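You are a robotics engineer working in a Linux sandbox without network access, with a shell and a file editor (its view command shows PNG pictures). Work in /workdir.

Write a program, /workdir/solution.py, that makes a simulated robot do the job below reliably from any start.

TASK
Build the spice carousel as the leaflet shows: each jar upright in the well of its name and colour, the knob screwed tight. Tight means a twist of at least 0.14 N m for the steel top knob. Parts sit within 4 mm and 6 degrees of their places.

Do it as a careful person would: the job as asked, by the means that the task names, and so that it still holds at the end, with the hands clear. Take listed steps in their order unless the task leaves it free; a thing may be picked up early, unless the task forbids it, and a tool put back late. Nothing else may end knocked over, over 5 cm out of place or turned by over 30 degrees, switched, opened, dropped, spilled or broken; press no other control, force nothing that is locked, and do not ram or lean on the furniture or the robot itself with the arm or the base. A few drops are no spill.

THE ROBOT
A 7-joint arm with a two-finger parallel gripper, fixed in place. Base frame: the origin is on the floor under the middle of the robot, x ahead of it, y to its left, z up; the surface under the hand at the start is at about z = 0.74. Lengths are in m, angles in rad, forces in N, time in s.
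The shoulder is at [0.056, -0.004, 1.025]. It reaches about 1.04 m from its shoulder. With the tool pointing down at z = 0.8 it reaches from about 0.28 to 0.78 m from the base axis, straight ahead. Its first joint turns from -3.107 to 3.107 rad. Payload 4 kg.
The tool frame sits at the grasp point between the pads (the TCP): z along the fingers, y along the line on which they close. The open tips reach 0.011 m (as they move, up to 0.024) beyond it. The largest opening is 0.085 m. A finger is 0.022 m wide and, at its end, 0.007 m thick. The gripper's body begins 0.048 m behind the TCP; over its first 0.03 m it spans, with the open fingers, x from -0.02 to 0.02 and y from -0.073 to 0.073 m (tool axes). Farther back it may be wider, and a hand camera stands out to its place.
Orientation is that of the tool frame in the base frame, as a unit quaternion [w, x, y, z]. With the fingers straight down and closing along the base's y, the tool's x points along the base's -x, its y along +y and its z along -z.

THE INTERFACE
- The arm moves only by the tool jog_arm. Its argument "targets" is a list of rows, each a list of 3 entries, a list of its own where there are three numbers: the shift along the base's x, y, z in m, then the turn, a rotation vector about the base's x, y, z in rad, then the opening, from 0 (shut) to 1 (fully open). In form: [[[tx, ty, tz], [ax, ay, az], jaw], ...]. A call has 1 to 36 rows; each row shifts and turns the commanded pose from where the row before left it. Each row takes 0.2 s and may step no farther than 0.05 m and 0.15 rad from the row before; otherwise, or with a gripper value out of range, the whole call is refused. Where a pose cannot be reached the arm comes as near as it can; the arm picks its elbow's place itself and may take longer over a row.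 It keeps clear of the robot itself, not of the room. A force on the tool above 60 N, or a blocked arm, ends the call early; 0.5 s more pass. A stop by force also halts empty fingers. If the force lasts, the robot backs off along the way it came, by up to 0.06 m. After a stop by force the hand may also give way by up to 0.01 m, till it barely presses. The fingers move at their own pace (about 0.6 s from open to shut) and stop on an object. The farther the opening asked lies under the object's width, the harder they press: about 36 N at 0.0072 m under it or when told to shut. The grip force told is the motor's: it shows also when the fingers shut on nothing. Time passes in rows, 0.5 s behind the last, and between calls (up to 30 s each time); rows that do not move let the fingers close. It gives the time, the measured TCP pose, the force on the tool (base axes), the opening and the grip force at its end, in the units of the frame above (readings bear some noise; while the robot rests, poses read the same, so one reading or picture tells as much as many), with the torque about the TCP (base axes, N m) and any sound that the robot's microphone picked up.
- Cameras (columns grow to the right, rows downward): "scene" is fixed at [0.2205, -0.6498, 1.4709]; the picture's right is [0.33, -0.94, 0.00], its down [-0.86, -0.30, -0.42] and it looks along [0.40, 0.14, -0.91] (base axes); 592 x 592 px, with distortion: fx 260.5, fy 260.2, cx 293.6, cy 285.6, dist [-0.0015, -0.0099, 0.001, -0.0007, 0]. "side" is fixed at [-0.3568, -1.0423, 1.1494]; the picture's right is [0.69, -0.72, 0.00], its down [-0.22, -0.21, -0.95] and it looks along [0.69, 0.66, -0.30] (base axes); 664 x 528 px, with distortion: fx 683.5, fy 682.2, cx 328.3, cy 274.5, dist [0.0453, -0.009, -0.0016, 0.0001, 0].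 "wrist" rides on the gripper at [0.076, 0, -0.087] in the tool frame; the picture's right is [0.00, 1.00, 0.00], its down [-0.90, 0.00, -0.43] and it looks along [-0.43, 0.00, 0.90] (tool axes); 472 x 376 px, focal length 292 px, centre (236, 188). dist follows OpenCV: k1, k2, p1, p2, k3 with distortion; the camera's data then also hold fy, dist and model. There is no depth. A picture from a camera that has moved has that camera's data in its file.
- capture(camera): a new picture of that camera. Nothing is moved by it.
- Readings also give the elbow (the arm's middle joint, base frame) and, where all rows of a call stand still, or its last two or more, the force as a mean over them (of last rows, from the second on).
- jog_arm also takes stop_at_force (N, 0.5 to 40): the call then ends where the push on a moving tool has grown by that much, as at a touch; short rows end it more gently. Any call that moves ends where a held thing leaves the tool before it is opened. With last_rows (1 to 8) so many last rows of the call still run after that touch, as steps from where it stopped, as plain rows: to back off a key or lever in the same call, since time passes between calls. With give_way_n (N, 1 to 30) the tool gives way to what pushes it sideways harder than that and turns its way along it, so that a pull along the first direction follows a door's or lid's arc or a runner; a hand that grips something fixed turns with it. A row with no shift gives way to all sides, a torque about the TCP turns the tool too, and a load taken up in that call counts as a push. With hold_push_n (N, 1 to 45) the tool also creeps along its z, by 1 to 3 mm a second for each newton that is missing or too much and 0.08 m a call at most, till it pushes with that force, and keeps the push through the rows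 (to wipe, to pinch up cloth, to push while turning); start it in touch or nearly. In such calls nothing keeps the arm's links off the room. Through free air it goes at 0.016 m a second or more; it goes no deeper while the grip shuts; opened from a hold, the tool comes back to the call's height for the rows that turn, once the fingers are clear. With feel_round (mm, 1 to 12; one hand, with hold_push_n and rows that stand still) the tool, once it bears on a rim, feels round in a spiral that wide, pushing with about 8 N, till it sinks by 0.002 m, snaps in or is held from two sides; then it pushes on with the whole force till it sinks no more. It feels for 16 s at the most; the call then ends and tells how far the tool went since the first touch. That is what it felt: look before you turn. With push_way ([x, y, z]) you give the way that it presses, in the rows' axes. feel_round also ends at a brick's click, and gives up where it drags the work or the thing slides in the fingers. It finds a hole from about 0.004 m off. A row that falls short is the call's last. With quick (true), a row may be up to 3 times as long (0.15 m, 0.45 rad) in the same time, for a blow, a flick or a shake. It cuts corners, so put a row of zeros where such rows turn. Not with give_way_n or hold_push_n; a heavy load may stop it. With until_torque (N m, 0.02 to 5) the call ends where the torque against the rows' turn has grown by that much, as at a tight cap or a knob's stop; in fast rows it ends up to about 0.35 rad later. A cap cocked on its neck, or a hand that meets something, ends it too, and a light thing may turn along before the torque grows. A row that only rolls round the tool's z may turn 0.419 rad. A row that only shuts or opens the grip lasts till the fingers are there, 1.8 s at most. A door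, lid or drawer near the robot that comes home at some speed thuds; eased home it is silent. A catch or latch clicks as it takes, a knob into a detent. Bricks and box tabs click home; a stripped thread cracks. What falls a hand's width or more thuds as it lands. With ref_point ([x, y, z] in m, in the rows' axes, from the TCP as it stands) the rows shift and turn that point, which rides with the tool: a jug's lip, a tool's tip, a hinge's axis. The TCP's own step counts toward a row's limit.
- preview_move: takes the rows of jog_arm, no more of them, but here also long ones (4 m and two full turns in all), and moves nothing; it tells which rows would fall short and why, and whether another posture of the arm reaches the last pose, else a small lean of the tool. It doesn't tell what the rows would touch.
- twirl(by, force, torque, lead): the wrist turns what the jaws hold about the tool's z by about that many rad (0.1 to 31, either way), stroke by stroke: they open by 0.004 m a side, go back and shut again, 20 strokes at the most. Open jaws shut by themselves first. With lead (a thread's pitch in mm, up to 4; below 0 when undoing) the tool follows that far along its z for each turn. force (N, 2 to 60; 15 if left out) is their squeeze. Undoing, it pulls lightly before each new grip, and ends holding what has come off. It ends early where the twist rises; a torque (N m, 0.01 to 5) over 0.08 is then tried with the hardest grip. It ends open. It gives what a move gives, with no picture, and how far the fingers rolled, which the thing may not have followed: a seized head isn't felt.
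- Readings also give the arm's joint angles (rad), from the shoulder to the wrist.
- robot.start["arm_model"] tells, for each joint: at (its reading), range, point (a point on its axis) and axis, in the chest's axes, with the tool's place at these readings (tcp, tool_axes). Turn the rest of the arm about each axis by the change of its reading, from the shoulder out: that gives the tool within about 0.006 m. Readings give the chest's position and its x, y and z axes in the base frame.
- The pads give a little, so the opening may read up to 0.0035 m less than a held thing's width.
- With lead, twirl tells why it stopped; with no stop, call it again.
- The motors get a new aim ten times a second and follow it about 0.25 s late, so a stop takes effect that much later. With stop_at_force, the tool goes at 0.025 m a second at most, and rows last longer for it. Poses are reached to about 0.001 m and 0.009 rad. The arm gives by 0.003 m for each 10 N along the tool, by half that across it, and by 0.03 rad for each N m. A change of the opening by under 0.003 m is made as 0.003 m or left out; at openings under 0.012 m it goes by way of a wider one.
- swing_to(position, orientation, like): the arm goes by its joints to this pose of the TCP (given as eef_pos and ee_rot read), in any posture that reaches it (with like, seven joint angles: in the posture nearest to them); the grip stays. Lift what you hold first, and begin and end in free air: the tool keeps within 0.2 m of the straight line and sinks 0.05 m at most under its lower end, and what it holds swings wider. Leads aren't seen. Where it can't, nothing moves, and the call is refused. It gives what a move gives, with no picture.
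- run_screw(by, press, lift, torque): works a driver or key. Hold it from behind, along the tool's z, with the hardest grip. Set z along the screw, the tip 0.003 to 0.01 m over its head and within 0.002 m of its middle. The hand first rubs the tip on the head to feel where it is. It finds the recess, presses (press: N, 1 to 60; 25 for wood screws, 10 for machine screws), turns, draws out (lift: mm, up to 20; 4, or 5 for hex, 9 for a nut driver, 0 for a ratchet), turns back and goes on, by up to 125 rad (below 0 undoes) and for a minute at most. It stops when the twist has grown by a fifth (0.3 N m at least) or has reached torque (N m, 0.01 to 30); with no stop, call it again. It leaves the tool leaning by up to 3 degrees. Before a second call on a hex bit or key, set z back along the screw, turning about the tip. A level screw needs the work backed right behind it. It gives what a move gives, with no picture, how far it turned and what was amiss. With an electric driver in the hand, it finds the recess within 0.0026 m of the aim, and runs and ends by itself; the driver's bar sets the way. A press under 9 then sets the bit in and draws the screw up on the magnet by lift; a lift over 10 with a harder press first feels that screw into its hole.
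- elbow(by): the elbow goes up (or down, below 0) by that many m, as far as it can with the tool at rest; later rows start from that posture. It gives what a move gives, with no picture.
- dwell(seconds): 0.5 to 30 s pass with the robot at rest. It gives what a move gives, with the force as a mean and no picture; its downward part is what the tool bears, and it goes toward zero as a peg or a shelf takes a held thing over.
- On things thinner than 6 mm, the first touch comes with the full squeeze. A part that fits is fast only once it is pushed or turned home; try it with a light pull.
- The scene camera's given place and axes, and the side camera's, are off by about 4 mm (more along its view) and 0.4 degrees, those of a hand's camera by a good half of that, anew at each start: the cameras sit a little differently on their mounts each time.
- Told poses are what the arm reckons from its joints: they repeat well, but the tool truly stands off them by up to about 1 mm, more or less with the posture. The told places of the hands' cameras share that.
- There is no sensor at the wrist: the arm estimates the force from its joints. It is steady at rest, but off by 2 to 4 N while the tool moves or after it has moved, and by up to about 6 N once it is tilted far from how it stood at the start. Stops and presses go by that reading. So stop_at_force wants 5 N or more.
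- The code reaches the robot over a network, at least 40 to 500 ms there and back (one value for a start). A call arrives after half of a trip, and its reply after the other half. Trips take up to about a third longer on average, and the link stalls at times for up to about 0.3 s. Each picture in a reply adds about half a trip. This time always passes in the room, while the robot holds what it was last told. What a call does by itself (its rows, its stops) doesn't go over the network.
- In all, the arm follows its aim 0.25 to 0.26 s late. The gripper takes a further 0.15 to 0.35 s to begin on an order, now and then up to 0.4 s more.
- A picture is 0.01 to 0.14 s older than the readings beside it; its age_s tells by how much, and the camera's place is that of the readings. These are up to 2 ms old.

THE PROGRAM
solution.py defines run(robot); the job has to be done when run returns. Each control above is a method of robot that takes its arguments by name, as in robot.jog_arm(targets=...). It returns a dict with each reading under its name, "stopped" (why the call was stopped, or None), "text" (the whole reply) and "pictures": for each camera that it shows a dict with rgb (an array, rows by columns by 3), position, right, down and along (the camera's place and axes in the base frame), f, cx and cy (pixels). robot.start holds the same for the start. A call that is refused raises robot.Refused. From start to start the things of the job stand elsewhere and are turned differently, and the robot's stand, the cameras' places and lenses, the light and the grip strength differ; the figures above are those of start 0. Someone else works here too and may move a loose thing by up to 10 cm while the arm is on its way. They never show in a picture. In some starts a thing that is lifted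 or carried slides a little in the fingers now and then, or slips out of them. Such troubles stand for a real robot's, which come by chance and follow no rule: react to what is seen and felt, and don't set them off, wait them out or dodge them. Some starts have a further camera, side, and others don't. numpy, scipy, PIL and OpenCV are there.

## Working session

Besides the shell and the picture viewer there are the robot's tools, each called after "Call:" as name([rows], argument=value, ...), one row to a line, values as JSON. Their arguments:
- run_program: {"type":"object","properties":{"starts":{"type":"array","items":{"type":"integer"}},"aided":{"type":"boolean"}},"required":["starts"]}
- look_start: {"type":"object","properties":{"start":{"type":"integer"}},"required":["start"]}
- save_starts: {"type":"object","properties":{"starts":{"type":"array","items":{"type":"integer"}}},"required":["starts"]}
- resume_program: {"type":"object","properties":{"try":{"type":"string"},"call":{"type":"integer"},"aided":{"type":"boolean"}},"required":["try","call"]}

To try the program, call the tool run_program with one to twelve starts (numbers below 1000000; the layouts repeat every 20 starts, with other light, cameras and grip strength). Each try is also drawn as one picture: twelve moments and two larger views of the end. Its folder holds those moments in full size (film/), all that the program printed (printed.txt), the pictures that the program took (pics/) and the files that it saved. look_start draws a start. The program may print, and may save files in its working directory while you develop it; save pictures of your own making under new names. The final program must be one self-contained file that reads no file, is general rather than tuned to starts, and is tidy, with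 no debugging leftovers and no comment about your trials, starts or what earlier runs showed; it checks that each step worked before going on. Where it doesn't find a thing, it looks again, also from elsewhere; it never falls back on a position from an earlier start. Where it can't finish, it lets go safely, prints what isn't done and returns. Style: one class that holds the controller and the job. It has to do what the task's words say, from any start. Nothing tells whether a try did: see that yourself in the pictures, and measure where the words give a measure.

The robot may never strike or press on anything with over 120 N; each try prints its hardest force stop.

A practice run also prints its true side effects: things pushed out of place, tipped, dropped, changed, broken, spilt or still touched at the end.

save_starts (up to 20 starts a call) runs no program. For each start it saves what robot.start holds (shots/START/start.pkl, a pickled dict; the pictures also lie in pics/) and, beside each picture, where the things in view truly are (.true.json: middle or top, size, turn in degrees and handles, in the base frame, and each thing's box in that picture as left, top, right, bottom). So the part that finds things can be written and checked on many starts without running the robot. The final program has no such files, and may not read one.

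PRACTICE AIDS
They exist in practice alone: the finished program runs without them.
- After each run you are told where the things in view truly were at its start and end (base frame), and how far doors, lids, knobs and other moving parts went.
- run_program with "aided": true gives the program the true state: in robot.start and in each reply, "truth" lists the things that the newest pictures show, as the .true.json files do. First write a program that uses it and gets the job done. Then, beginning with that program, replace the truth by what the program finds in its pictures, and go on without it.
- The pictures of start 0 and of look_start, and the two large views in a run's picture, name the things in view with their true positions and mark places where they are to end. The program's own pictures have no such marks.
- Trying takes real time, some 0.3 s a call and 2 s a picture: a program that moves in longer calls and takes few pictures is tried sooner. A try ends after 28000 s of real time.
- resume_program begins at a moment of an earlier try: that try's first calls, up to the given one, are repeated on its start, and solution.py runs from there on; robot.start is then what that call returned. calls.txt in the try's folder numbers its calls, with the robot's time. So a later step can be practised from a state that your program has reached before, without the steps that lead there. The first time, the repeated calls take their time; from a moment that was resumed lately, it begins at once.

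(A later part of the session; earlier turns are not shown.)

Call:
run_program(starts=[41,42,44,45,47,48,49,51,53,55,57,58], aided=true)

```text
start 41: the program ran to its end; ended at 992 s after 397 calls; force stops 0; side effects: none; picture: runs/009_start41/film.png
truly, at the start (base frame, m): carousel base middle [0.451, -0.451, 0.829], turned -135.0 degrees; steel bearing middle [0.431, -0.274, 0.756], turned -135.0 degrees; chili jar middle [0.73, -0.272, 0.781], turned -149.0 degrees; cayenne jar middle [0.611, -0.151, 0.781], turned -126.0 degrees; turmeric jar middle [0.722, -0.161, 0.781], turned -115.0 degrees; sumac jar middle [0.662, -0.101, 0.781], turned -141.0 degrees; pepper jar middle [0.671, -0.212, 0.781], turned -132.0 degrees; walnut tier middle [0.585, -0.318, 0.768], turned -135.0 degrees; thyme jar middle [0.211, -0.669, 0.781], turned -149.0 degrees; juniper jar middle [0.1, -0.659, 0.781], turned -126.0 degrees; salt jar middle [0.16, -0.719, 0.781], turned -115.0 degrees; clove jar middle [0.151, -0.608, 0.781], turned -141.0 degrees; bamboo tier middle [0.318, -0.583, 0.768], turned -135.0 degrees; black spacer middle [0.296, -0.415, 0.778], turned -135.0 degrees; steel top knob middle [0.236, -0.468, 0.776], turned -135.0 degrees; wide grey board middle [0.423, -0.422, 0.746], turned -135.0 degrees
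truly, at the end (base frame, m): carousel base middle [0.451, -0.451, 0.829], turned -135.0 degrees; steel bearing middle [0.452, -0.451, 0.77], turned -134.0 degrees; chili jar middle [0.41, -0.408, 0.808], turned -144.0 degrees; cayenne jar middle [0.399, -0.478, 0.808], turned -126.0 degrees; turmeric jar middle [0.462, -0.51, 0.808], turned -114.0 degrees; sumac jar middle [0.511, -0.46, 0.808], turned -139.0 degrees; pepper jar middle [0.479, -0.397, 0.808], turned -127.0 degrees; walnut tier middle [0.452, -0.45, 0.791], turned -135.0 degrees; thyme jar middle [0.41, -0.408, 0.892], turned -144.0 degrees; juniper jar middle [0.41, -0.492, 0.892], turned -122.0 degrees; salt jar middle [0.495, -0.492, 0.892], turned -117.0 degrees; clove jar middle [0.494, -0.407, 0.892], turned -134.0 degrees; bamboo tier middle [0.452, -0.45, 0.875], turned -135.0 degrees; black spacer middle [0.452, -0.45, 0.833], turned -135.0 degrees; steel top knob middle [0.451, -0.451, 0.917], turned -130.0 degrees

start 42: the program ran to its end; ended at 830 s after 363 calls; force stops 0; side effects: none; picture: runs/009_start42/film.png
truly, at the start (base frame, m): carousel base middle [0.447, -0.454, 0.829], turned -136.0 degrees; steel bearing middle [0.429, -0.277, 0.756], turned -136.0 degrees; chili jar middle [0.728, -0.279, 0.781], turned -150.0 degrees; cayenne jar middle [0.61, -0.157, 0.781], turned -127.0 degrees; turmeric jar middle [0.721, -0.168, 0.781], turned -116.0 degrees; sumac jar middle [0.662, -0.107, 0.781], turned -142.0 degrees; pepper jar middle [0.669, -0.218, 0.781], turned -133.0 degrees; walnut tier middle [0.582, -0.323, 0.768], turned -136.0 degrees; thyme jar middle [0.204, -0.669, 0.781], turned -150.0 degrees; juniper jar middle [0.093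, -0.657, 0.781], turned -127.0 degrees; salt jar middle [0.152, -0.719, 0.781], turned -116.0 degrees; clove jar middle [0.144, -0.607, 0.781], turned -142.0 degrees; bamboo tier middle [0.312, -0.585, 0.768], turned -136.0 degrees; black spacer middle [0.292, -0.416, 0.778], turned -136.0 degrees; steel top knob middle [0.231, -0.468, 0.776], turned -136.0 degrees; wide grey board middle [0.419, -0.425, 0.746], turned -136.0 degrees
truly, at the end (base frame, m): carousel base middle [0.447, -0.454, 0.829], turned -136.0 degrees; steel bearing middle [0.447, -0.454, 0.77], turned -136.0 degrees; chili jar middle [0.411, -0.406, 0.808], turned -148.0 degrees; cayenne jar middle [0.39, -0.474, 0.808], turned -125.0 degrees; turmeric jar middle [0.448, -0.515, 0.808], turned -123.0 degrees; sumac jar middle [0.504, -0.472, 0.808], turned -139.0 degrees; pepper jar middle [0.481, -0.405, 0.808], turned -139.0 degrees; walnut tier middle [0.447, -0.454, 0.791], turned -143.0 degrees; thyme jar middle [0.403, -0.414, 0.892], turned -152.0 degrees; juniper jar middle [0.407, -0.498, 0.892], turned -129.0 degrees; salt jar middle [0.491, -0.493, 0.892], turned -118.0 degrees; clove jar middle [0.488, -0.409, 0.892], turned -143.0 degrees; bamboo tier middle [0.447, -0.454, 0.875], turned -132.0 degrees; black spacer middle [0.447, -0.454, 0.833], turned -136.0 degrees; steel top knob middle [0.447, -0.454, 0.916], turned -133.0 degrees

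start 44: the program ran to its end; ended at 1058 s after 429 calls; force stops 0; side effects: none; picture: runs/009_start44/film.png
truly, at the start (base frame, m): carousel base middle [0.451, -0.426, 0.829], turned -134.0 degrees; steel bearing middle [0.428, -0.249, 0.756], turned -134.0 degrees; chili jar middle [0.728, -0.243, 0.781], turned -148.0 degrees; cayenne jar middle [0.606, -0.124, 0.781], turned -125.0 degrees; turmeric jar middle [0.717, -0.132, 0.781], turned -114.0 degrees; sumac jar middle [0.657, -0.073, 0.781], turned -140.0 degrees; pepper jar middle [0.667, -0.184, 0.781], turned -131.0 degrees; walnut tier middle [0.583, -0.291, 0.768], turned -134.0 degrees; thyme jar middle [0.214, -0.647, 0.781], turned -148.0 degrees; juniper jar middle [0.103, -0.639, 0.781], turned -125.0 degrees; salt jar middle [0.164, -0.699, 0.781], turned -114.0 degrees; clove jar middle [0.153, -0.588, 0.781], turned -140.0 degrees; bamboo tier middle [0.32, -0.56, 0.768], turned -134.0 degrees; black spacer middle [0.295, -0.392, 0.778], turned -134.0 degrees; steel top knob middle [0.236, -0.446, 0.776], turned -134.0 degrees; wide grey board middle [0.423, -0.398, 0.746], turned -134.0 degrees
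truly, at the end (base frame, m): carousel base middle [0.451, -0.426, 0.829], turned -134.0 degrees; steel bearing middle [0.451, -0.426, 0.77], turned -134.0 degrees; chili jar middle [0.408, -0.385, 0.808], turned -146.0 degrees; cayenne jar middle [0.399, -0.455, 0.808], turned -119.0 degrees; turmeric jar middle [0.462, -0.485, 0.808], turned -112.0 degrees; sumac jar middle [0.511, -0.434, 0.808], turned -129.0 degrees; pepper jar middle [0.477, -0.373, 0.808], turned -140.0 degrees; walnut tier middle [0.451, -0.426, 0.791], turned -134.0 degrees; thyme jar middle [0.408, -0.385, 0.892], turned -150.0 degrees; juniper jar middle [0.411, -0.47, 0.892], turned -128.0 degrees; salt jar middle [0.497, -0.466, 0.892], turned -116.0 degrees; clove jar middle [0.491, -0.381, 0.892], turned -141.0 degrees; bamboo tier middle [0.452, -0.426, 0.875], turned -132.0 degrees; black spacer middle [0.452, -0.426, 0.833], turned -135.0 degrees; steel top knob middle [0.451, -0.426, 0.917], turned -130.0 degrees

start 45: the program ran to its end; ended at 969 s after 374 calls; force stops 0; side effects: none; picture: runs/009_start45/film.png
truly, at the start (base frame, m): carousel base middle [0.462, -0.446, 0.829], turned -134.0 degrees; steel bearing middle [0.439, -0.27, 0.756], turned -134.0 degrees; chili jar middle [0.738, -0.263, 0.781], turned -148.0 degrees; cayenne jar middle [0.616, -0.144, 0.781], turned -125.0 degrees; turmeric jar middle [0.728, -0.152, 0.781], turned -114.0 degrees; sumac jar middle [0.667, -0.093, 0.781], turned -140.0 degrees; pepper jar middle [0.677, -0.203, 0.781], turned -131.0 degrees; walnut tier middle [0.593, -0.311, 0.768], turned -134.0 degrees; thyme jar middle [0.226, -0.668, 0.781], turned -148.0 degrees; juniper jar middle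 [0.115, -0.661, 0.781], turned -125.0 degrees; salt jar middle [0.176, -0.72, 0.781], turned -114.0 degrees; clove jar middle [0.165, -0.609, 0.781], turned -140.0 degrees; bamboo tier middle [0.331, -0.581, 0.768], turned -134.0 degrees; black spacer middle [0.306, -0.413, 0.778], turned -134.0 degrees; steel top knob middle [0.247, -0.467, 0.776], turned -134.0 degrees; wide grey board middle [0.434, -0.418, 0.746], turned -134.0 degrees
truly, at the end (base frame, m): carousel base middle [0.463, -0.446, 0.829], turned -134.0 degrees; steel bearing middle [0.463, -0.446, 0.77], turned -154.0 degrees; chili jar middle [0.421, -0.405, 0.808], turned -148.0 degrees; cayenne jar middle [0.41, -0.474, 0.808], turned -124.0 degrees; turmeric jar middle [0.473, -0.507, 0.808], turned -113.0 degrees; sumac jar middle [0.523, -0.456, 0.808], turned -139.0 degrees; pepper jar middle [0.49, -0.393, 0.808], turned -139.0 degrees; walnut tier middle [0.463, -0.447, 0.791], turned -135.0 degrees; thyme jar middle [0.42, -0.405, 0.892], turned -150.0 degrees; juniper jar middle [0.422, -0.489, 0.892], turned -129.0 degrees; salt jar middle [0.508, -0.487, 0.892], turned -116.0 degrees; clove jar middle [0.503, -0.401, 0.892], turned -142.0 degrees; bamboo tier middle [0.463, -0.446, 0.875], turned -133.0 degrees; black spacer middle [0.462, -0.447, 0.833], turned -134.0 degrees; steel top knob middle [0.463, -0.446, 0.917], turned -129.0 degrees

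start 47: the program ran to its end; ended at 812 s after 345 calls; force stops 0; side effects: none; picture: runs/009_start47/film.png
truly, at the start (base frame, m): carousel base middle [0.432, -0.46, 0.829], turned -136.0 degrees; steel bearing middle [0.414, -0.283, 0.756], turned -136.0 degrees; chili jar middle [0.714, -0.286, 0.781], turned -150.0 degrees; cayenne jar middle [0.596, -0.163, 0.781], turned -127.0 degrees; turmeric jar middle [0.706, -0.175, 0.781], turned -116.0 degrees; sumac jar middle [0.647, -0.113, 0.781], turned -142.0 degrees; pepper jar middle [0.655, -0.225, 0.781], turned -133.0 degrees; walnut tier middle [0.567, -0.33, 0.768], turned -136.0 degrees; thyme jar middle [0.188, -0.674, 0.781], turned -150.0 degrees; juniper jar middle [0.077, -0.663, 0.781], turned -127.0 degrees; salt jar middle [0.136, -0.724, 0.781], turned -116.0 degrees; clove jar middle [0.129, -0.613, 0.781], turned -142.0 degrees; bamboo tier middle [0.296, -0.591, 0.768], turned -136.0 degrees; black spacer middle [0.277, -0.422, 0.778], turned -136.0 degrees; steel top knob middle [0.216, -0.474, 0.776], turned -136.0 degrees
truly, at the end (base frame, m): carousel base middle [0.432, -0.46, 0.829], turned -136.0 degrees; steel bearing middle [0.432, -0.461, 0.77], turned -136.0 degrees; chili jar middle [0.391, -0.418, 0.808], turned -152.0 degrees; cayenne jar middle [0.378, -0.487, 0.808], turned -128.0 degrees; turmeric jar middle [0.441, -0.52, 0.808], turned -116.0 degrees; sumac jar middle [0.492, -0.471, 0.808], turned -142.0 degrees; pepper jar middle [0.46, -0.407, 0.808], turned -132.0 degrees; walnut tier middle [0.432, -0.46, 0.791], turned -136.0 degrees; thyme jar middle [0.391, -0.416, 0.892], turned -145.0 degrees; juniper jar middle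 [0.39, -0.501, 0.892], turned -125.0 degrees; salt jar middle [0.475, -0.503, 0.892], turned -111.0 degrees; clove jar middle [0.476, -0.418, 0.892], turned -136.0 degrees; bamboo tier middle [0.432, -0.46, 0.875], turned -136.0 degrees; black spacer middle [0.432, -0.46, 0.833], turned -136.0 degrees; steel top knob middle [0.432, -0.46, 0.917], turned -130.0 degrees

start 48: the program ran to its end; ended at 965 s after 343 calls; force stops 0; side effects: none; picture: runs/009_start48/film.png
truly, at the start (base frame, m): carousel base middle [0.455, -0.441, 0.829], turned -135.0 degrees; steel bearing middle [0.435, -0.264, 0.756], turned -135.0 degrees; chili jar middle [0.735, -0.264, 0.781], turned -149.0 degrees; cayenne jar middle [0.616, -0.143, 0.781], turned -126.0 degrees; turmeric jar middle [0.727, -0.153, 0.781], turned -115.0 degrees; sumac jar middle [0.667, -0.092, 0.781], turned -141.0 degrees; pepper jar middle [0.675, -0.203, 0.781], turned -132.0 degrees; walnut tier middle [0.589, -0.309, 0.768], turned -135.0 degrees; thyme jar middle [0.214, -0.658, 0.781], turned -149.0 degrees; juniper jar middle [0.103, -0.648, 0.781], turned -126.0 degrees; salt jar middle [0.162, -0.708, 0.781], turned -115.0 degrees; clove jar middle [0.154, -0.597, 0.781], turned -141.0 degrees; bamboo tier middle [0.321, -0.573, 0.768], turned -135.0 degrees; black spacer middle [0.3, -0.405, 0.778], turned -135.0 degrees; steel top knob middle [0.239, -0.457, 0.776], turned -135.0 degrees; wide grey board middle [0.427, -0.413, 0.746], turned -135.0 degrees
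truly, at the end (base frame, m): carousel base middle [0.455, -0.441, 0.829], turned -136.0 degrees; steel bearing middle [0.456, -0.442, 0.77], turned -135.0 degrees; chili jar middle [0.414, -0.399, 0.808], turned -150.0 degrees; cayenne jar middle [0.402, -0.468, 0.808], turned -126.0 degrees; turmeric jar middle [0.463, -0.501, 0.808], turned -115.0 degrees; sumac jar middle [0.514, -0.451, 0.808], turned -141.0 degrees; pepper jar middle [0.483, -0.388, 0.808], turned -131.0 degrees; walnut tier middle [0.455, -0.442, 0.791], turned -136.0 degrees; thyme jar middle [0.414, -0.398, 0.892], turned -145.0 degrees; juniper jar middle [0.414, -0.483, 0.892], turned -122.0 degrees; salt jar middle [0.498, -0.483, 0.892], turned -111.0 degrees; clove jar middle [0.498, -0.398, 0.892], turned -135.0 degrees; bamboo tier middle [0.455, -0.441, 0.875], turned -135.0 degrees; black spacer middle [0.455, -0.441, 0.833], turned -135.0 degrees; steel top knob middle [0.455, -0.441, 0.917], turned -130.0 degrees

start 49: the program ran to its end; ended at 782 s after 410 calls; force stops 0; side effects: none; picture: runs/009_start49/film.png
truly, at the start (base frame, m): carousel base middle [0.452, -0.457, 0.829], turned -136.0 degrees; steel bearing middle [0.433, -0.28, 0.756], turned -136.0 degrees; chili jar middle [0.733, -0.281, 0.781], turned -150.0 degrees; cayenne jar middle [0.614, -0.159, 0.781], turned -127.0 degrees; turmeric jar middle [0.725, -0.17, 0.781], turned -116.0 degrees; sumac jar middle [0.666, -0.109, 0.781], turned -142.0 degrees; pepper jar middle [0.674, -0.22, 0.781], turned -133.0 degrees; walnut tier middle [0.586, -0.326, 0.768], turned -136.0 degrees; thyme jar middle [0.209, -0.672, 0.781], turned -150.0 degrees; juniper jar middle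 [0.098, -0.661, 0.781], turned -127.0 degrees; salt jar middle [0.157, -0.722, 0.781], turned -116.0 degrees; clove jar middle [0.15, -0.611, 0.781], turned -142.0 degrees; bamboo tier middle [0.317, -0.588, 0.768], turned -136.0 degrees; black spacer middle [0.297, -0.419, 0.778], turned -136.0 degrees; steel top knob middle [0.236, -0.471, 0.776], turned -136.0 degrees; wide grey board middle [0.424, -0.428, 0.746], turned -136.0 degrees
truly, at the end (base frame, m): carousel base middle [0.452, -0.457, 0.829], turned -136.0 degrees; steel bearing middle [0.451, -0.457, 0.77], turned -135.0 degrees; chili jar middle [0.41, -0.413, 0.808], turned -143.0 degrees; cayenne jar middle [0.398, -0.483, 0.808], turned -127.0 degrees; turmeric jar middle [0.46, -0.516, 0.808], turned -116.0 degrees; sumac jar middle [0.511, -0.467, 0.808], turned -142.0 degrees; pepper jar middle [0.48, -0.404, 0.808], turned -133.0 degrees; walnut tier middle [0.452, -0.457, 0.791], turned -136.0 degrees; thyme jar middle [0.411, -0.413, 0.89], turned -145.0 degrees; juniper jar middle [0.098, -0.661, 0.781], turned -127.0 degrees; salt jar middle [0.157, -0.722, 0.781], turned -116.0 degrees; clove jar middle [0.38, -0.371, 0.781], turned -138.0 degrees; bamboo tier middle [0.452, -0.457, 0.875], turned -137.0 degrees; black spacer middle [0.452, -0.457, 0.833], turned -136.0 degrees; steel top knob middle [0.236, -0.471, 0.776], turned -136.0 degrees

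start 51: the program ran to its end; ended at 792 s after 342 calls; force stops 0; side effects: none; picture: runs/009_start51/film.png
truly, at the start (base frame, m): carousel base middle [0.434, -0.444, 0.829], turned -135.0 degrees; steel bearing middle [0.412, -0.267, 0.756], turned -135.0 degrees; chili jar middle [0.712, -0.263, 0.781], turned -149.0 degrees; cayenne jar middle [0.591, -0.144, 0.781], turned -126.0 degrees; turmeric jar middle [0.702, -0.152, 0.781], turned -115.0 degrees; sumac jar middle [0.642, -0.093, 0.781], turned -141.0 degrees; pepper jar middle [0.652, -0.204, 0.781], turned -132.0 degrees; walnut tier middle [0.567, -0.311, 0.768], turned -135.0 degrees; thyme jar middle [0.195, -0.663, 0.781], turned -149.0 degrees; juniper jar middle [0.084, -0.654, 0.781], turned -126.0 degrees; salt jar middle [0.144, -0.714, 0.781], turned -115.0 degrees; clove jar middle [0.135, -0.603, 0.781], turned -141.0 degrees; bamboo tier middle [0.302, -0.577, 0.768], turned -135.0 degrees; black spacer middle [0.278, -0.409, 0.778], turned -135.0 degrees; steel top knob middle [0.218, -0.462, 0.776], turned -135.0 degrees; wide grey board middle [0.406, -0.416, 0.746], turned -135.0 degrees
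truly, at the end (base frame, m): carousel base middle [0.434, -0.444, 0.829], turned -135.0 degrees; steel bearing middle [0.434, -0.443, 0.77], turned -135.0 degrees; chili jar middle [0.392, -0.402, 0.808], turned -147.0 degrees; cayenne jar middle [0.381, -0.472, 0.808], turned -124.0 degrees; turmeric jar middle [0.444, -0.503, 0.808], turned -113.0 degrees; sumac jar middle [0.494, -0.453, 0.808], turned -139.0 degrees; pepper jar middle [0.46, -0.39, 0.808], turned -130.0 degrees; walnut tier middle [0.434, -0.444, 0.791], turned -135.0 degrees; thyme jar middle [0.39, -0.404, 0.892], turned -150.0 degrees; juniper jar middle [0.395, -0.488, 0.892], turned -128.0 degrees; salt jar middle [0.48, -0.482, 0.892], turned -116.0 degrees; clove jar middle [0.474, -0.398, 0.892], turned -141.0 degrees; bamboo tier middle [0.434, -0.444, 0.875], turned -132.0 degrees; black spacer middle [0.434, -0.444, 0.833], turned -136.0 degrees; steel top knob middle [0.434, -0.444, 0.917], turned -127.0 degrees

start 53: the program ran to its end; ended at 1177 s after 554 calls; force stops 0; side effects: none; picture: runs/009_start53/film.png
truly, at the start (base frame, m): carousel base middle [0.448, -0.45, 0.829], turned -133.0 degrees; steel bearing middle [0.42, -0.274, 0.756], turned -133.0 degrees; chili jar middle [0.72, -0.261, 0.781], turned -147.0 degrees; cayenne jar middle [0.596, -0.145, 0.781], turned -124.0 degrees; turmeric jar middle [0.707, -0.15, 0.781], turned -113.0 degrees; sumac jar middle [0.645, -0.092, 0.781], turned -139.0 degrees; pepper jar middle [0.658, -0.203, 0.781], turned -130.0 degrees; walnut tier middle [0.576, -0.312, 0.768], turned -133.0 degrees; thyme jar middle [0.215, -0.676, 0.781], turned -147.0 degrees; juniper jar middle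 [0.104, -0.671, 0.781], turned -124.0 degrees; salt jar middle [0.166, -0.729, 0.781], turned -113.0 degrees; clove jar middle [0.153, -0.618, 0.781], turned -139.0 degrees; bamboo tier middle [0.319, -0.587, 0.768], turned -133.0 degrees; black spacer middle [0.291, -0.42, 0.778], turned -133.0 degrees; steel top knob middle [0.233, -0.475, 0.776], turned -133.0 degrees
truly, at the end (base frame, m): carousel base middle [0.448, -0.45, 0.829], turned -133.0 degrees; steel bearing middle [0.448, -0.45, 0.77], turned -133.0 degrees; chili jar middle [0.404, -0.411, 0.808], turned -145.0 degrees; cayenne jar middle [0.395, -0.481, 0.808], turned -118.0 degrees; turmeric jar middle [0.46, -0.51, 0.808], turned -119.0 degrees; sumac jar middle [0.506, -0.457, 0.808], turned -146.0 degrees; pepper jar middle [0.472, -0.395, 0.808], turned -145.0 degrees; walnut tier middle [0.448, -0.45, 0.791], turned -132.0 degrees; thyme jar middle [0.402, -0.41, 0.892], turned -147.0 degrees; juniper jar middle [0.407, -0.495, 0.892], turned -126.0 degrees; salt jar middle [0.492, -0.489, 0.892], turned -114.0 degrees; clove jar middle [0.486, -0.405, 0.892], turned -140.0 degrees; bamboo tier middle [0.448, -0.45, 0.875], turned -131.0 degrees; black spacer middle [0.447, -0.45, 0.833], turned -136.0 degrees; steel top knob middle [0.448, -0.45, 0.916], turned -132.0 degrees

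start 55: the program ran to its end; ended at 805 s after 344 calls; force stops 0; side effects: none; picture: runs/009_start55/film.png
truly, at the start (base frame, m): carousel base middle [0.442, -0.435, 0.829], turned -136.0 degrees; steel bearing middle [0.422, -0.259, 0.756], turned -136.0 degrees; chili jar middle [0.722, -0.259, 0.781], turned -150.0 degrees; cayenne jar middle [0.603, -0.137, 0.781], turned -127.0 degrees; turmeric jar middle [0.714, -0.148, 0.781], turned -116.0 degrees; sumac jar middle [0.655, -0.087, 0.781], turned -142.0 degrees; pepper jar middle [0.663, -0.198, 0.781], turned -133.0 degrees; walnut tier middle [0.576, -0.304, 0.768], turned -136.0 degrees; thyme jar middle [0.2, -0.652, 0.781], turned -150.0 degrees; juniper jar middle [0.089, -0.641, 0.781], turned -127.0 degrees; salt jar middle [0.148, -0.702, 0.781], turned -116.0 degrees; clove jar middle [0.14, -0.591, 0.781], turned -142.0 degrees; bamboo tier middle [0.307, -0.567, 0.768], turned -136.0 degrees; black spacer middle [0.287, -0.399, 0.778], turned -136.0 degrees; steel top knob middle [0.226, -0.451, 0.776], turned -136.0 degrees
truly, at the end (base frame, m): carousel base middle [0.442, -0.436, 0.829], turned -136.0 degrees; steel bearing middle [0.442, -0.436, 0.77], turned -134.0 degrees; chili jar middle [0.4, -0.394, 0.808], turned -150.0 degrees; cayenne jar middle [0.389, -0.463, 0.808], turned -126.0 degrees; turmeric jar middle [0.452, -0.496, 0.808], turned -114.0 degrees; sumac jar middle [0.501, -0.445, 0.808], turned -140.0 degrees; pepper jar middle [0.469, -0.383, 0.808], turned -132.0 degrees; walnut tier middle [0.442, -0.436, 0.791], turned -135.0 degrees; thyme jar middle [0.398, -0.396, 0.892], turned -150.0 degrees; juniper jar middle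 [0.402, -0.48, 0.892], turned -128.0 degrees; salt jar middle [0.488, -0.475, 0.892], turned -116.0 degrees; clove jar middle [0.481, -0.39, 0.892], turned -141.0 degrees; bamboo tier middle [0.442, -0.435, 0.875], turned -131.0 degrees; black spacer middle [0.442, -0.436, 0.833], turned -135.0 degrees; steel top knob middle [0.442, -0.436, 0.917], turned -131.0 degrees

start 57: the program ran to its end; ended at 884 s after 342 calls; force stops 0; side effects: none; picture: runs/009_start57/film.png
truly, at the start (base frame, m): carousel base middle [0.421, -0.449, 0.829], turned -135.0 degrees; steel bearing middle [0.401, -0.273, 0.756], turned -135.0 degrees; chili jar middle [0.701, -0.271, 0.781], turned -149.0 degrees; cayenne jar middle [0.581, -0.15, 0.781], turned -126.0 degrees; turmeric jar middle [0.692, -0.16, 0.781], turned -115.0 degrees; sumac jar middle [0.632, -0.1, 0.781], turned -141.0 degrees; pepper jar middle [0.641, -0.211, 0.781], turned -132.0 degrees; walnut tier middle [0.555, -0.317, 0.768], turned -135.0 degrees; thyme jar middle [0.18, -0.667, 0.781], turned -149.0 degrees; juniper jar middle [0.069, -0.657, 0.781], turned -126.0 degrees; salt jar middle [0.129, -0.717, 0.781], turned -115.0 degrees; clove jar middle [0.12, -0.606, 0.781], turned -141.0 degrees; bamboo tier middle [0.287, -0.582, 0.768], turned -135.0 degrees; black spacer middle [0.266, -0.413, 0.778], turned -135.0 degrees; steel top knob middle [0.205, -0.466, 0.776], turned -135.0 degrees; wide grey board middle [0.393, -0.421, 0.746], turned -135.0 degrees
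truly, at the end (base frame, m): carousel base middle [0.421, -0.449, 0.829], turned -135.0 degrees; steel bearing middle [0.421, -0.449, 0.77], turned -135.0 degrees; chili jar middle [0.379, -0.406, 0.808], turned -148.0 degrees; cayenne jar middle [0.368, -0.476, 0.808], turned -126.0 degrees; turmeric jar middle [0.431, -0.508, 0.808], turned -115.0 degrees; sumac jar middle [0.481, -0.46, 0.808], turned -140.0 degrees; pepper jar middle [0.449, -0.396, 0.808], turned -132.0 degrees; walnut tier middle [0.421, -0.45, 0.791], turned -136.0 degrees; thyme jar middle [0.379, -0.407, 0.892], turned -143.0 degrees; juniper jar middle [0.38, -0.492, 0.892], turned -123.0 degrees; salt jar middle [0.464, -0.491, 0.892], turned -110.0 degrees; clove jar middle [0.464, -0.406, 0.892], turned -135.0 degrees; bamboo tier middle [0.421, -0.449, 0.875], turned -134.0 degrees; black spacer middle [0.421, -0.449, 0.833], turned -135.0 degrees; steel top knob middle [0.421, -0.449, 0.917], turned -130.0 degrees

start 58: the program ran to its end; ended at 793 s after 344 calls; force stops 0; side effects: none; picture: runs/009_start58/film.png
truly, at the start (base frame, m): carousel base middle [0.458, -0.441, 0.829], turned -136.0 degrees; steel bearing middle [0.44, -0.264, 0.756], turned -136.0 degrees; chili jar middle [0.74, -0.267, 0.781], turned -150.0 degrees; cayenne jar middle [0.622, -0.145, 0.781], turned -127.0 degrees; turmeric jar middle [0.733, -0.156, 0.781], turned -116.0 degrees; sumac jar middle [0.674, -0.095, 0.781], turned -142.0 degrees; pepper jar middle [0.681, -0.206, 0.781], turned -133.0 degrees; walnut tier middle [0.594, -0.311, 0.768], turned -136.0 degrees; thyme jar middle [0.215, -0.656, 0.781], turned -150.0 degrees; juniper jar middle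 [0.104, -0.644, 0.781], turned -127.0 degrees; salt jar middle [0.163, -0.706, 0.781], turned -116.0 degrees; clove jar middle [0.156, -0.594, 0.781], turned -142.0 degrees; bamboo tier middle [0.323, -0.572, 0.768], turned -136.0 degrees; black spacer middle [0.303, -0.403, 0.778], turned -136.0 degrees; steel top knob middle [0.242, -0.455, 0.776], turned -136.0 degrees
truly, at the end (base frame, m): carousel base middle [0.458, -0.442, 0.829], turned -136.0 degrees; steel bearing middle [0.458, -0.442, 0.77], turned -136.0 degrees; chili jar middle [0.415, -0.4, 0.808], turned -150.0 degrees; cayenne jar middle [0.404, -0.47, 0.808], turned -126.0 degrees; turmeric jar middle [0.468, -0.502, 0.808], turned -115.0 degrees; sumac jar middle [0.517, -0.452, 0.808], turned -141.0 degrees; pepper jar middle [0.485, -0.389, 0.808], turned -132.0 degrees; walnut tier middle [0.458, -0.442, 0.791], turned -135.0 degrees; thyme jar middle [0.416, -0.4, 0.892], turned -154.0 degrees; juniper jar middle [0.416, -0.485, 0.892], turned -121.0 degrees; salt jar middle [0.501, -0.484, 0.892], turned -119.0 degrees; clove jar middle [0.498, -0.398, 0.892], turned -144.0 degrees; bamboo tier middle [0.458, -0.442, 0.875], turned -134.0 degrees; black spacer middle [0.458, -0.442, 0.833], turned -136.0 degrees; steel top knob middle [0.458, -0.442, 0.917], turned -131.0 degrees
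```

```bash
cd /workdir; for d in runs/009_*; do echo "=== $d"; grep -h "INJECT\|Setback\|built and\|Not done\|TRUTH" $d/out.txt | cut -c1-170 | head -14; done
```

```text
=== runs/009_start41
   0.0 INJECTIONS {'turmeric': (True, 0.88), 'bamboo tier': (True, 0.86), 'knob': (False, 0.88)}
 208.4 Setback: the pepper slipped out of the fingers
 294.0 Setback: the fingers didn't close on the chili
 991.4 The carousel is built and the knob is tight.
=== runs/009_start42
   0.0 INJECTIONS {'cayenne': (True, 0.31), 'salt': (True, 0.33), 'bamboo tier': (False, 0.52)}
 177.6 Setback: the pepper has been moved
 829.9 The carousel is built and the knob is tight.
=== runs/009_start44
   0.0 INJECTIONS {'sumac': (True, 0.9), 'bearing': (True, 0.36), 'spacer': (False, 0.8)}
 160.1 Setback: the walnut tier slipped out of the fingers
 209.4 Setback: the walnut tier slipped out of the fingers
 210.3 Setback: the hand didn't get to [ 0.547 -0.315  0.842]: stopped in row 1: the held thing left the tool; the commanded pose is now the measured one
 406.4 Setback: the cayenne slipped out of the fingers
1057.3 The carousel is built and the knob is tight.
=== runs/009_start45
   0.0 INJECTIONS {'knob': (False, 0.4), 'bearing': (False, 0.37), 'cayenne': (True, 0.54)}
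 113.1 Setback: the fingers didn't close on the bearing
 968.2 The carousel is built and the knob is tight.
=== runs/009_start47
   0.0 INJECTIONS {'knob': (True, 0.69), 'bearing': (False, 0.82), 'walnut tier': (True, 0.31)}
 811.5 The carousel is built and the knob is tight.
=== runs/009_start48
   0.0 INJECTIONS {'juniper': (False, 0.68), 'knob': (False, 0.79), 'bamboo tier': (False, 0.85)}
 963.7 The carousel is built and the knob is tight.
=== runs/009_start49
   0.0 INJECTIONS {'thyme': (True, 0.58), 'walnut tier': (True, 0.29), 'bearing': (False, 0.74)}
 433.4 Setback: the bamboo tier slipped out of the fingers
 477.9 Setback: the bamboo tier slipped out of the fingers
 605.6 Setback: the clove slipped out of the fingers
 624.9 Setback: the hand can't get at the clove
 655.2 Setback: the hand can't get at the clove
 684.1 Setback: the hand can't get at the clove
 712.2 Setback: the hand can't get at the clove
 740.7 Setback: the hand can't get at the clove
 771.7 Setback: the hand can't get at the clove
 781.6 Not done: juniper, salt, clove, knob
=== runs/009_start51
   0.0 INJECTIONS {'thyme': (True, 0.81), 'knob': (False, 0.44), 'salt': (False, 0.61)}
 791.9 The carousel is built and the knob is tight.
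=== runs/009_start53
   0.0 INJECTIONS {'spacer': (False, 0.66), 'juniper': (False, 0.94), 'walnut tier': (False, 0.89)}
 253.3 Setback: the walnut tier won't go home
 364.7 Setback: the pepper slipped out of the fingers
 392.8 Setback: the pepper has been moved
 500.5 Setback: the cayenne slipped out of the fingers
 649.3 Setback: the spacer slipped out of the fingers
 804.8 Setback: the clove slipped out of the fingers
1177.2 The carousel is built and the knob is tight.
=== runs/009_start55
   0.0 INJECTIONS {'bamboo tier': (False, 0.93), 'turmeric': (True, 0.56), 'salt': (False, 0.88)}
 804.4 The carousel is built and the knob is tight.
=== runs/009_start57
   0.0 INJECTIONS {'juniper': (False, 0.31), 'salt': (True, 0.98), 'walnut tier': (False, 0.31)}
 883.1 The carousel is built and the knob is tight.
=== runs/009_start58
   0.0 INJECTIONS {'walnut tier': (True, 0.43), 'bamboo tier': (False, 0.5), 'spacer': (True, 0.8)}
 793.2 The carousel is built and the knob is tight.
```

```bash
cd /workdir; f(){ awk -v a=$2 -v b=$3 '$1>=a && $1<=b' runs/009_start$1/out.txt | grep -v "carry q\|  plan " | sed 's/stopped in row//; s/the force on the tool changed.*/FORCE/; s/ q \[.*//; s/ ([0-9.]*s)$//' | cut -c1-${4:-190}; }; echo 49; f 49 420 500; f 49 585 626 260; echo 41;  f 41 195 330
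```

```text
49
 420.2   refit bamboo tier True 0.82/1077 err[-0.3  0.3  0.8] tilt 0/0 yaw -136.0
 429.2   pick gap 0.0296
 430.4   refit_held 0.66/1077 off [ 0.3  0.  38. ] err[-0.2  0.3  0.8] tilt 0/0 yaw -136.0
 433.4     jog_arm [0.3168, -0.5875, 0.9336] F [0.5, 1.4, -0.2] gap 0.0176  9: the held thing left the tool; the commande thud 
 433.4 Setback: the bamboo tier slipped out of the fingers
 453.7   fit_carousel True 0.66 err[-0.2  0.3  1.1] tilt 0/0 yaw -136.0
 453.7   confirm missing ['bamboo tier'] built 9 base0.55 waln0.65 spac0.66 clov0.87 pepp0.76 chil0.84 thym0.83 juni0.88 suma0.72 caye0.86 knob0.72 salt0.84 turm0.87 bear0.00
 453.7   survey ok
 453.7 INSTALL bamboo tier
 462.1   refit bamboo tier True 0.86/740 err[0.3 0.1 0.8] tilt 0/0 yaw -133.0
 464.5   refit bamboo tier True 0.82/1082 err[ 0.4 -0.2  0.8] tilt 0/0 yaw -133.0
 474.2   pick gap 0.0296
 475.5   refit_held 0.73/1068 off [ 0.2 -0.  37.4] err[ 0.2 -0.3  1.4] tilt 0/0 yaw -132.0
 477.9     jog_arm [0.3171, -0.588, 0.8767] F [-0.3, 0.7, -0.1] gap 0.0184  5: the held thing left the tool; the commande  
 477.9 Setback: the bamboo tier slipped out of the fingers
 498.4   fit_carousel True 0.66 err[-0.3  0.4  1.1] tilt 0/0 yaw -136.0
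 498.4   confirm missing ['bamboo tier'] built 9 base0.50 waln0.65 spac0.60 clov0.86 pepp0.75 chil0.83 thym0.85 juni0.88 suma0.73 caye0.86 knob0.73 salt0.84 turm0.86 bear0.00
 498.4   survey ok
 498.4 INSTALL bamboo tier
 585.5   refit clove True 0.96/53 err[-0.8  0.3  1.1] tilt 0/0
 587.2   refit clove True 0.94/88 err[-0.6  0.4  1.1] tilt 0/0
 595.8   pick gap 0.0396
 597.0   refit_held 0.66/83 off [-0.1 -0.  60.7] err[-0.4  0.1  1.1] tilt 0/0
 605.6     jog_arm [0.3738, -0.3645, 0.9134] F [-0.1, 0.2, -0.1] gap 0.0284  36: the held thing left the tool; the command thud 
 605.6 Setback: the clove slipped out of the fingers
 624.9   fit_carousel True 0.79 err[-0.2  0.3  1.1] tilt 2/2 yaw -137.0
 624.9   confirm missing ['clove'] built 11 base0.49 waln0.67 spac0.00 pepp0.21 chil0.11 thym0.85 juni0.87 suma0.11 caye0.24 knob0.73 salt0.88 turm0.14 bear0.00 bamb0.79
 624.9   survey ok
 624.9 INSTALL clove
 624.9 Setback: the hand can't get at the clove
41
 203.7   pick gap 0.0396
 205.2   refit_held 0.43/88 off [ 0.  -0.  59.8] err[ 0.4 -0.6  0.7] tilt 0/0
 208.4     jog_arm [0.616, -0.2707, 0.8333] F [1.8, -0.9, -0.1] gap 0.0279  9: the held thing left the tool; the commande  
 208.4 Setback: the pepper slipped out of the fingers
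 215.2     swing_to [0.438, -0.1836, 1.0452] F [-0.4, -2.2, -1.4] gap 0.0851   
 233.4   fit_carousel True 0.81 err[0.6 0.3 1.5] tilt 0/0 yaw -135.0
 233.4   confirm missing ['pepper'] built 3 base0.44 bamb0.83 waln0.81 spac0.91 chil0.85 thym0.86 clov0.87 caye0.82 suma0.81 salt0.88 juni0.87 turm0.82 knob0.70 bear0.00
 233.4   survey ok
 233.4 INSTALL pepper
 243.2   refit pepper True 0.93/58 err[0.5 0.  1.5] tilt 0/0
 245.4   refit pepper True 0.88/91 err[ 0.8 -0.4  1.5] tilt 0/0
 255.4   pick gap 0.0396
 256.8   refit_held 0.68/89 off [-0.4  0.  60. ] err[ 0.7 -0.5  1.5] tilt 0/0
 261.7   refit_held 0.73/87 off [-0.4  0.  60. ] err[ 0.6 -0.2  1.4] tilt 0/0
 265.0   refit_held 0.74/88 off [-0.4  0.  60. ] err[ 0.3 -0.7  1.4] tilt 0/0
 265.0   fit_carousel True 0.81/988 err[0.5 0.4 1.5] tilt 0/0 yaw -135.0
 271.6     jog_arm [0.4803, -0.3987, 0.8406] F [-0.8, 0.0, -1.0] gap 0.0396  20: FORCE
 271.6   lower short -0.2
 276.4   fit_carousel True 0.79/802 err[1.3 0.1 1.5] tilt 0/0 yaw -136.0
 276.4   refit pepper True 0.90/48 err[ 0.8 -0.   1.2] tilt 0/0
 276.4 INSTALL chili
 280.2   refit chili True 0.91/52 err[0.9 0.  1.5] tilt 0/0
 282.2   refit chili True 0.94/83 err[1.1 0.6 1.5] tilt 0/0
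 294.0 Setback: the fingers didn't close on the chili
 315.2   fit_carousel True 0.79 err[1.2 0.2 1.5] tilt 0/0 yaw -136.0
 315.2   confirm missing ['chili'] built 4 base0.57 bamb0.83 waln0.79 spac0.90 thym0.87 clov0.83 caye0.85 suma0.84 salt0.88 juni0.85 turm0.80 knob0.72 bear0.00 pepp0.79
 315.2   survey ok
 315.2 INSTALL chili
 325.6   refit chili True 0.95/58 err[0.1 0.5 1.5] tilt 0/0
 327.6   refit chili True 0.96/91 err[0.3 0.5 1.5] tilt 0/0
```

```bash
cd /workdir; f(){ awk -v a=$2 -v b=$3 '$1>=a && $1<=b' runs/009_start$1/out.txt | grep -v "carry q\|  plan " | sed 's/stopped in row//; s/the force on the tool changed.*/FORCE/; s/ q \[.*//; s/ ([0-9.]*s)$//' | cut -c1-${4:-170}; }; echo 44; f 44 145 290; echo 53;  f 53 130 430
```

```text
44
 149.9   pick gap 0.0296
 151.3   refit_held 0.62/822 off [-18.4  -0.   29.3] err[-1.  -0.4  1.5] tilt 0/0 yaw -134.0
 155.4   refit_held 0.55/822 off [-18.4  -0.   29.3] err[-0.6 -0.9  1.2] tilt 0/0 yaw -135.0
 160.1     jog_arm [0.4865, -0.3857, 0.9596] F [1.6, 2.5, 0.3] gap 0.0184  15: the held thing left the tool; the command  
 160.1 Setback: the walnut tier slipped out of the fingers
 182.4   fit_carousel True 0.61 err[0.  0.4 1. ] tilt 0/0
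 182.4   confirm missing ['walnut tier'] built 2 base0.61 bamb0.73 chil0.87 spac0.82 pepp0.80 caye0.81 thym0.78 suma0.82 juni0.80 clov0.82 bear0.58 turm0.75 knob0.69 salt
 182.4   survey walnut tier [ 0.511 -0.355  0.766] err[-0.4 -0.4  1.9] tilt 9/9 yaw -148.0
 182.4 INSTALL walnut tier
 195.0   refit walnut tier True 0.73/884 err[ 0.1 -0.9  1.9] tilt 9/9 yaw -148.0
 197.1   refit walnut tier True 0.71/1162 err[-0.1 -0.4  1.9] tilt 9/9 yaw -148.0
 207.0   pick gap 0.0292
 209.4     jog_arm [0.5212, -0.3436, 0.8188] F [0.1, 2.2, -1.0] gap 0.016  3: the held thing left the tool; the commande  
 209.4 Setback: the walnut tier slipped out of the fingers
 210.3     jog_arm [0.5252, -0.3391, 0.8224] F [1.8, 2.1, -0.7] gap 0.0192  1: the held thing left the tool; the commande  
 210.3 Setback: the hand didn't get to [ 0.547 -0.315  0.842]:  1: the held thing left the tool; the commanded pose is now the measured one
 218.2     swing_to [0.3988, -0.2474, 1.0447] F [-0.3, 0.6, -1.5] gap 0.0848   
 236.6   fit_carousel True 0.62 err[-0.   0.6  1. ] tilt 0/0
 236.6   confirm missing ['walnut tier'] built 2 base0.61 bamb0.72 chil0.85 spac0.83 pepp0.79 caye0.81 thym0.78 suma0.83 juni0.78 clov0.82 bear0.56 turm0.78 knob0.68 salt
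 236.6   survey walnut tier [ 0.507 -0.351  0.766] err[-0.6 -0.4  2. ] tilt 9/9 yaw -146.0
 236.6 INSTALL walnut tier
 248.1   refit walnut tier True 0.74/884 err[ 0.1 -0.9  2. ] tilt 9/9 yaw -146.0
 250.2   refit walnut tier True 0.69/1145 err[-0.1 -0.1  2. ] tilt 9/9 yaw -146.0
 260.7   pick gap 0.0292
 262.1   refit_held 0.50/836 off [-19.1   0.   29. ] err[-0.1  0.8  1.3] tilt 9/9 yaw -146.0
 266.0   refit_held 0.54/824 off [-19.1   0.   29. ] err[-0.1  0.7  1.5] tilt 9/9 yaw -146.0
 270.1   refit_held 0.50/833 off [-19.1   0.   29. ] err[-0.7  0.8  1.2] tilt 1/0 yaw -134.0
 283.9     jog_arm [0.4555, -0.4167, 0.8102] F [2.2, 1.1, 1.5] gap 0.0292  13: FORCE
 283.9   lower short 0.3
 289.6   fit_carousel True 0.71/882 err[0.4 0.  1.5] tilt 0/1 yaw -134.0
 289.6   refit walnut tier True 0.71/883 err[ 0.4 -0.   1.5] tilt 0/1 yaw -134.0
 289.6 INSTALL pepper
53
 133.8     swing_to [0.357, -0.2968, 1.0448] F [-1.3, -0.5, 0.8] gap 0.0851   
 138.2   refit walnut tier True 0.72/851 err[ 0.6 -1.9  2.1] tilt 0/0 yaw -133.0
 139.9   refit walnut tier True 0.74/1156 err[ 0.2 -1.9  2.1] tilt 0/0 yaw -133.0
 148.3   pick gap 0.0296
 149.5   refit_held 0.20/826 off [-18.9  -0.   29.7] err[-0.8 -1.2 18.2] tilt 0/0 yaw -137.0
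 153.4   refit_held 0.19/827 off [-18.9  -0.   29.7] err[-0.3 -1.4 18.2] tilt 0/0 yaw -137.0
 158.2   refit_held 0.20/829 off [-18.9  -0.   29.7] err[-0.5 -0.7 18. ] tilt 1/0 yaw -137.0
 169.5     jog_arm [0.438, -0.4547, 0.8266] F [-0.5, 1.4, 1.7] gap 0.0291  7: FORCE
 170.6     jog_arm [0.4381, -0.4548, 0.8264] F [-0.2, 2.3, -0.3] gap 0.0291  3: FORCE
 170.6   lower short 15.4
 174.0   refit_held 0.14/826 off [-18.9  -0.   29.7] err[ 0.2 -0.3 17.3] tilt 1/0 yaw -139.0
 184.9     jog_arm [0.438, -0.4548, 0.8258] F [0.1, 0.9, 1.3] gap 0.0291  5: FORCE
 186.1     jog_arm [0.438, -0.4548, 0.8257] F [-0.1, 1.2, 1.3] gap 0.0291  3: FORCE
 186.1   lower short 14.7
 189.5   refit_held 0.13/824 off [-18.9  -0.   29.7] err[-0.3 -0.6 17.5] tilt 0/0 yaw -140.0
 200.7     jog_arm [0.4385, -0.4546, 0.8256] F [-1.9, 2.8, 1.4] gap 0.0291  6: FORCE
 201.8     jog_arm [0.4387, -0.4546, 0.8254] F [-3.2, 2.3, 1.1] gap 0.0288  2: FORCE
 201.8   lower short 14.4
 205.2   refit_held 0.12/829 off [-18.9  -0.   29.7] err[ 0.8 -0.5 17.3] tilt 3/0 yaw -141.0
 216.1     jog_arm [0.4377, -0.4542, 0.8253] F [0.5, 1.3, 1.1] gap 0.0288  5: FORCE
 217.5     jog_arm [0.4378, -0.454, 0.8253] F [1.0, -1.0, 0.1] gap 0.0288  3: FORCE
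 217.5   lower short 14.3
 221.1   refit_held 0.11/829 off [-18.9  -0.   29.7] err[ 0.3 -1.  17.1] tilt 0/0 yaw -142.0
 232.7     jog_arm [0.4371, -0.4545, 0.825] F [2.9, 1.3, 1.4] gap 0.0288  7: FORCE
 233.9     jog_arm [0.4374, -0.4545, 0.8251] F [3.3, 1.0, 1.3] gap 0.0288  3: FORCE
 233.9   lower short 14.1
 237.4   refit_held 0.12/830 off [-18.9  -0.   29.7] err[-1.8 -1.2 16.5] tilt 5/1 yaw -142.0
 248.7     jog_arm [0.4378, -0.455, 0.8246] F [-2.4, 3.6, 1.1] gap 0.0288  7: FORCE
 249.9     jog_arm [0.4376, -0.4551, 0.8245] F [-1.7, 2.9, 0.3] gap 0.0288  3: FORCE
 249.9   lower short 13.5
 253.3 Setback: the walnut tier won't go home
 270.1     jog_arm [0.567, -0.3175, 0.8012] F [0.2, 2.4, -0.3] gap 0.0288  9: FORCE
 271.2     jog_arm [0.5666, -0.3177, 0.801] F [-0.7, 1.2, 0.4] gap 0.0288  3: FORCE
 271.2   lower short 13.3
 282.1     swing_to [0.4043, -0.241, 1.045] F [0.1, 1.0, -0.9] gap 0.0851   
 296.9   fit_carousel True 0.79 err[ 0.2 -1.1  1.9] tilt 0/0
 296.9   confirm missing [] built 2 base0.78 bamb0.73 waln0.71 suma0.78 caye0.82 chil0.80 spac0.79 juni0.82 thym0.67 clov0.75 turm0.81 pepp0.67 bear0.65 knob0.61 salt0.69
 296.9   survey base [ 0.448 -0.451  0.754] err[ 0.2 -1.1  1.9] tilt 0/0; bamboo tier [ 0.321 -0.589  0.754] err[ 1.6 -2.2  2.1] tilt 0/0 yaw -133.0; walnut tier [ 0.577 
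 296.9 INSTALL walnut tier
 304.0   refit walnut tier True 0.73/853 err[ 0.7 -1.7  2.1] tilt 0/0 yaw -143.0
 305.6   refit walnut tier True 0.74/1170 err[ 0.5 -1.4  2.1] tilt 0/0 yaw -143.0
 314.1   pick gap 0.0288
 315.3   refit_held 0.54/814 off [-20.5   0.   31.1] err[ 0.9 -0.4 -0.2] tilt 0/1 yaw -142.0
 318.9   refit_held 0.53/816 off [-20.5   0.   31.1] err[ 0.8 -0.   0.3] tilt 0/0 yaw -142.0
 323.8   refit_held 0.57/815 off [-20.5   0.   31.1] err[ 0.7  0.2 -0. ] tilt 1/0 yaw -133.0
 337.4     jog_arm [0.4396, -0.4563, 0.8109] F [0.6, 1.9, 1.2] gap 0.0288  15: FORCE
 337.4   lower short -2.2
 343.1   fit_carousel True 0.72/878 err[ 0.5 -1.8  2.4] tilt 0/1 yaw -133.0
 343.1   refit walnut tier True 0.72/878 err[ 0.5 -1.8  2.4] tilt 0/1 yaw -133.0
 343.1 INSTALL pepper
 349.7   refit pepper True 0.72/58 err[ 0.3 -0.1  2.4] tilt 0/0
 351.3   refit pepper True 0.81/91 err[ 0.1 -0.3  2.4] tilt 0/0
 359.9   pick gap 0.04
 361.1   refit_held 0.55/89 off [ 0.  -0.  60.1] err[0.9 0.1 2.7] tilt 0/0
 364.7     jog_arm [0.5637, -0.3065, 0.8346] F [-0.6, 0.6, -1.4] gap 0.028  14: the held thing left the tool; the command  
 364.7 Setback: the pepper slipped out of the fingers
 381.9   fit_carousel True 0.71 err[ 0.9 -1.8  2.4] tilt 0/1 yaw -133.0
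 381.9   confirm missing ['pepper'] built 3 base0.36 bamb0.73 waln0.71 suma0.78 caye0.80 chil0.78 spac0.82 juni0.86 thym0.72 clov0.74 turm0.80 bear0.00 knob0.61 salt0.67
 381.9   survey base [ 0.449 -0.452  0.754] err[ 0.9 -1.8  1.9] tilt 0/0; bamboo tier [ 0.321 -0.589  0.754] err[ 1.8 -2.1  2.1] tilt 0/0 yaw -133.0; walnut tier [ 0.449 
 381.9 INSTALL pepper
 391.1   refit pepper True 0.86/58 err[ 0.6 -1.   2.4] tilt 0/0
 392.8 Setback: the pepper has been moved
 401.3     swing_to [0.4767, -0.055, 1.045] F [-2.6, 1.9, -0.5] gap 0.0851   
 413.2   fit_carousel True 0.70 err[ 0.8 -1.6  2.4] tilt 0/1 yaw -133.0
 413.2   confirm missing ['pepper'] built 3 base0.43 bamb0.73 waln0.70 suma0.79 caye0.81 chil0.79 spac0.77 juni0.84 thym0.70 clov0.74 turm0.78 bear0.00 knob0.61 salt0.67
 413.2   survey base [ 0.449 -0.452  0.754] err[ 0.8 -1.6  1.9] tilt 0/0; bamboo tier [ 0.321 -0.589  0.754] err[ 1.7 -2.   2.1] tilt 0/0 yaw -133.0; walnut tier [ 0.449 
 413.2 INSTALL pepper
 421.6   refit pepper True 0.82/58 err[ 0.2 -1.5  2.4] tilt 0/0
 423.1   refit pepper True 0.80/91 err[ 0.1 -1.8  2.4] tilt 0/0
```

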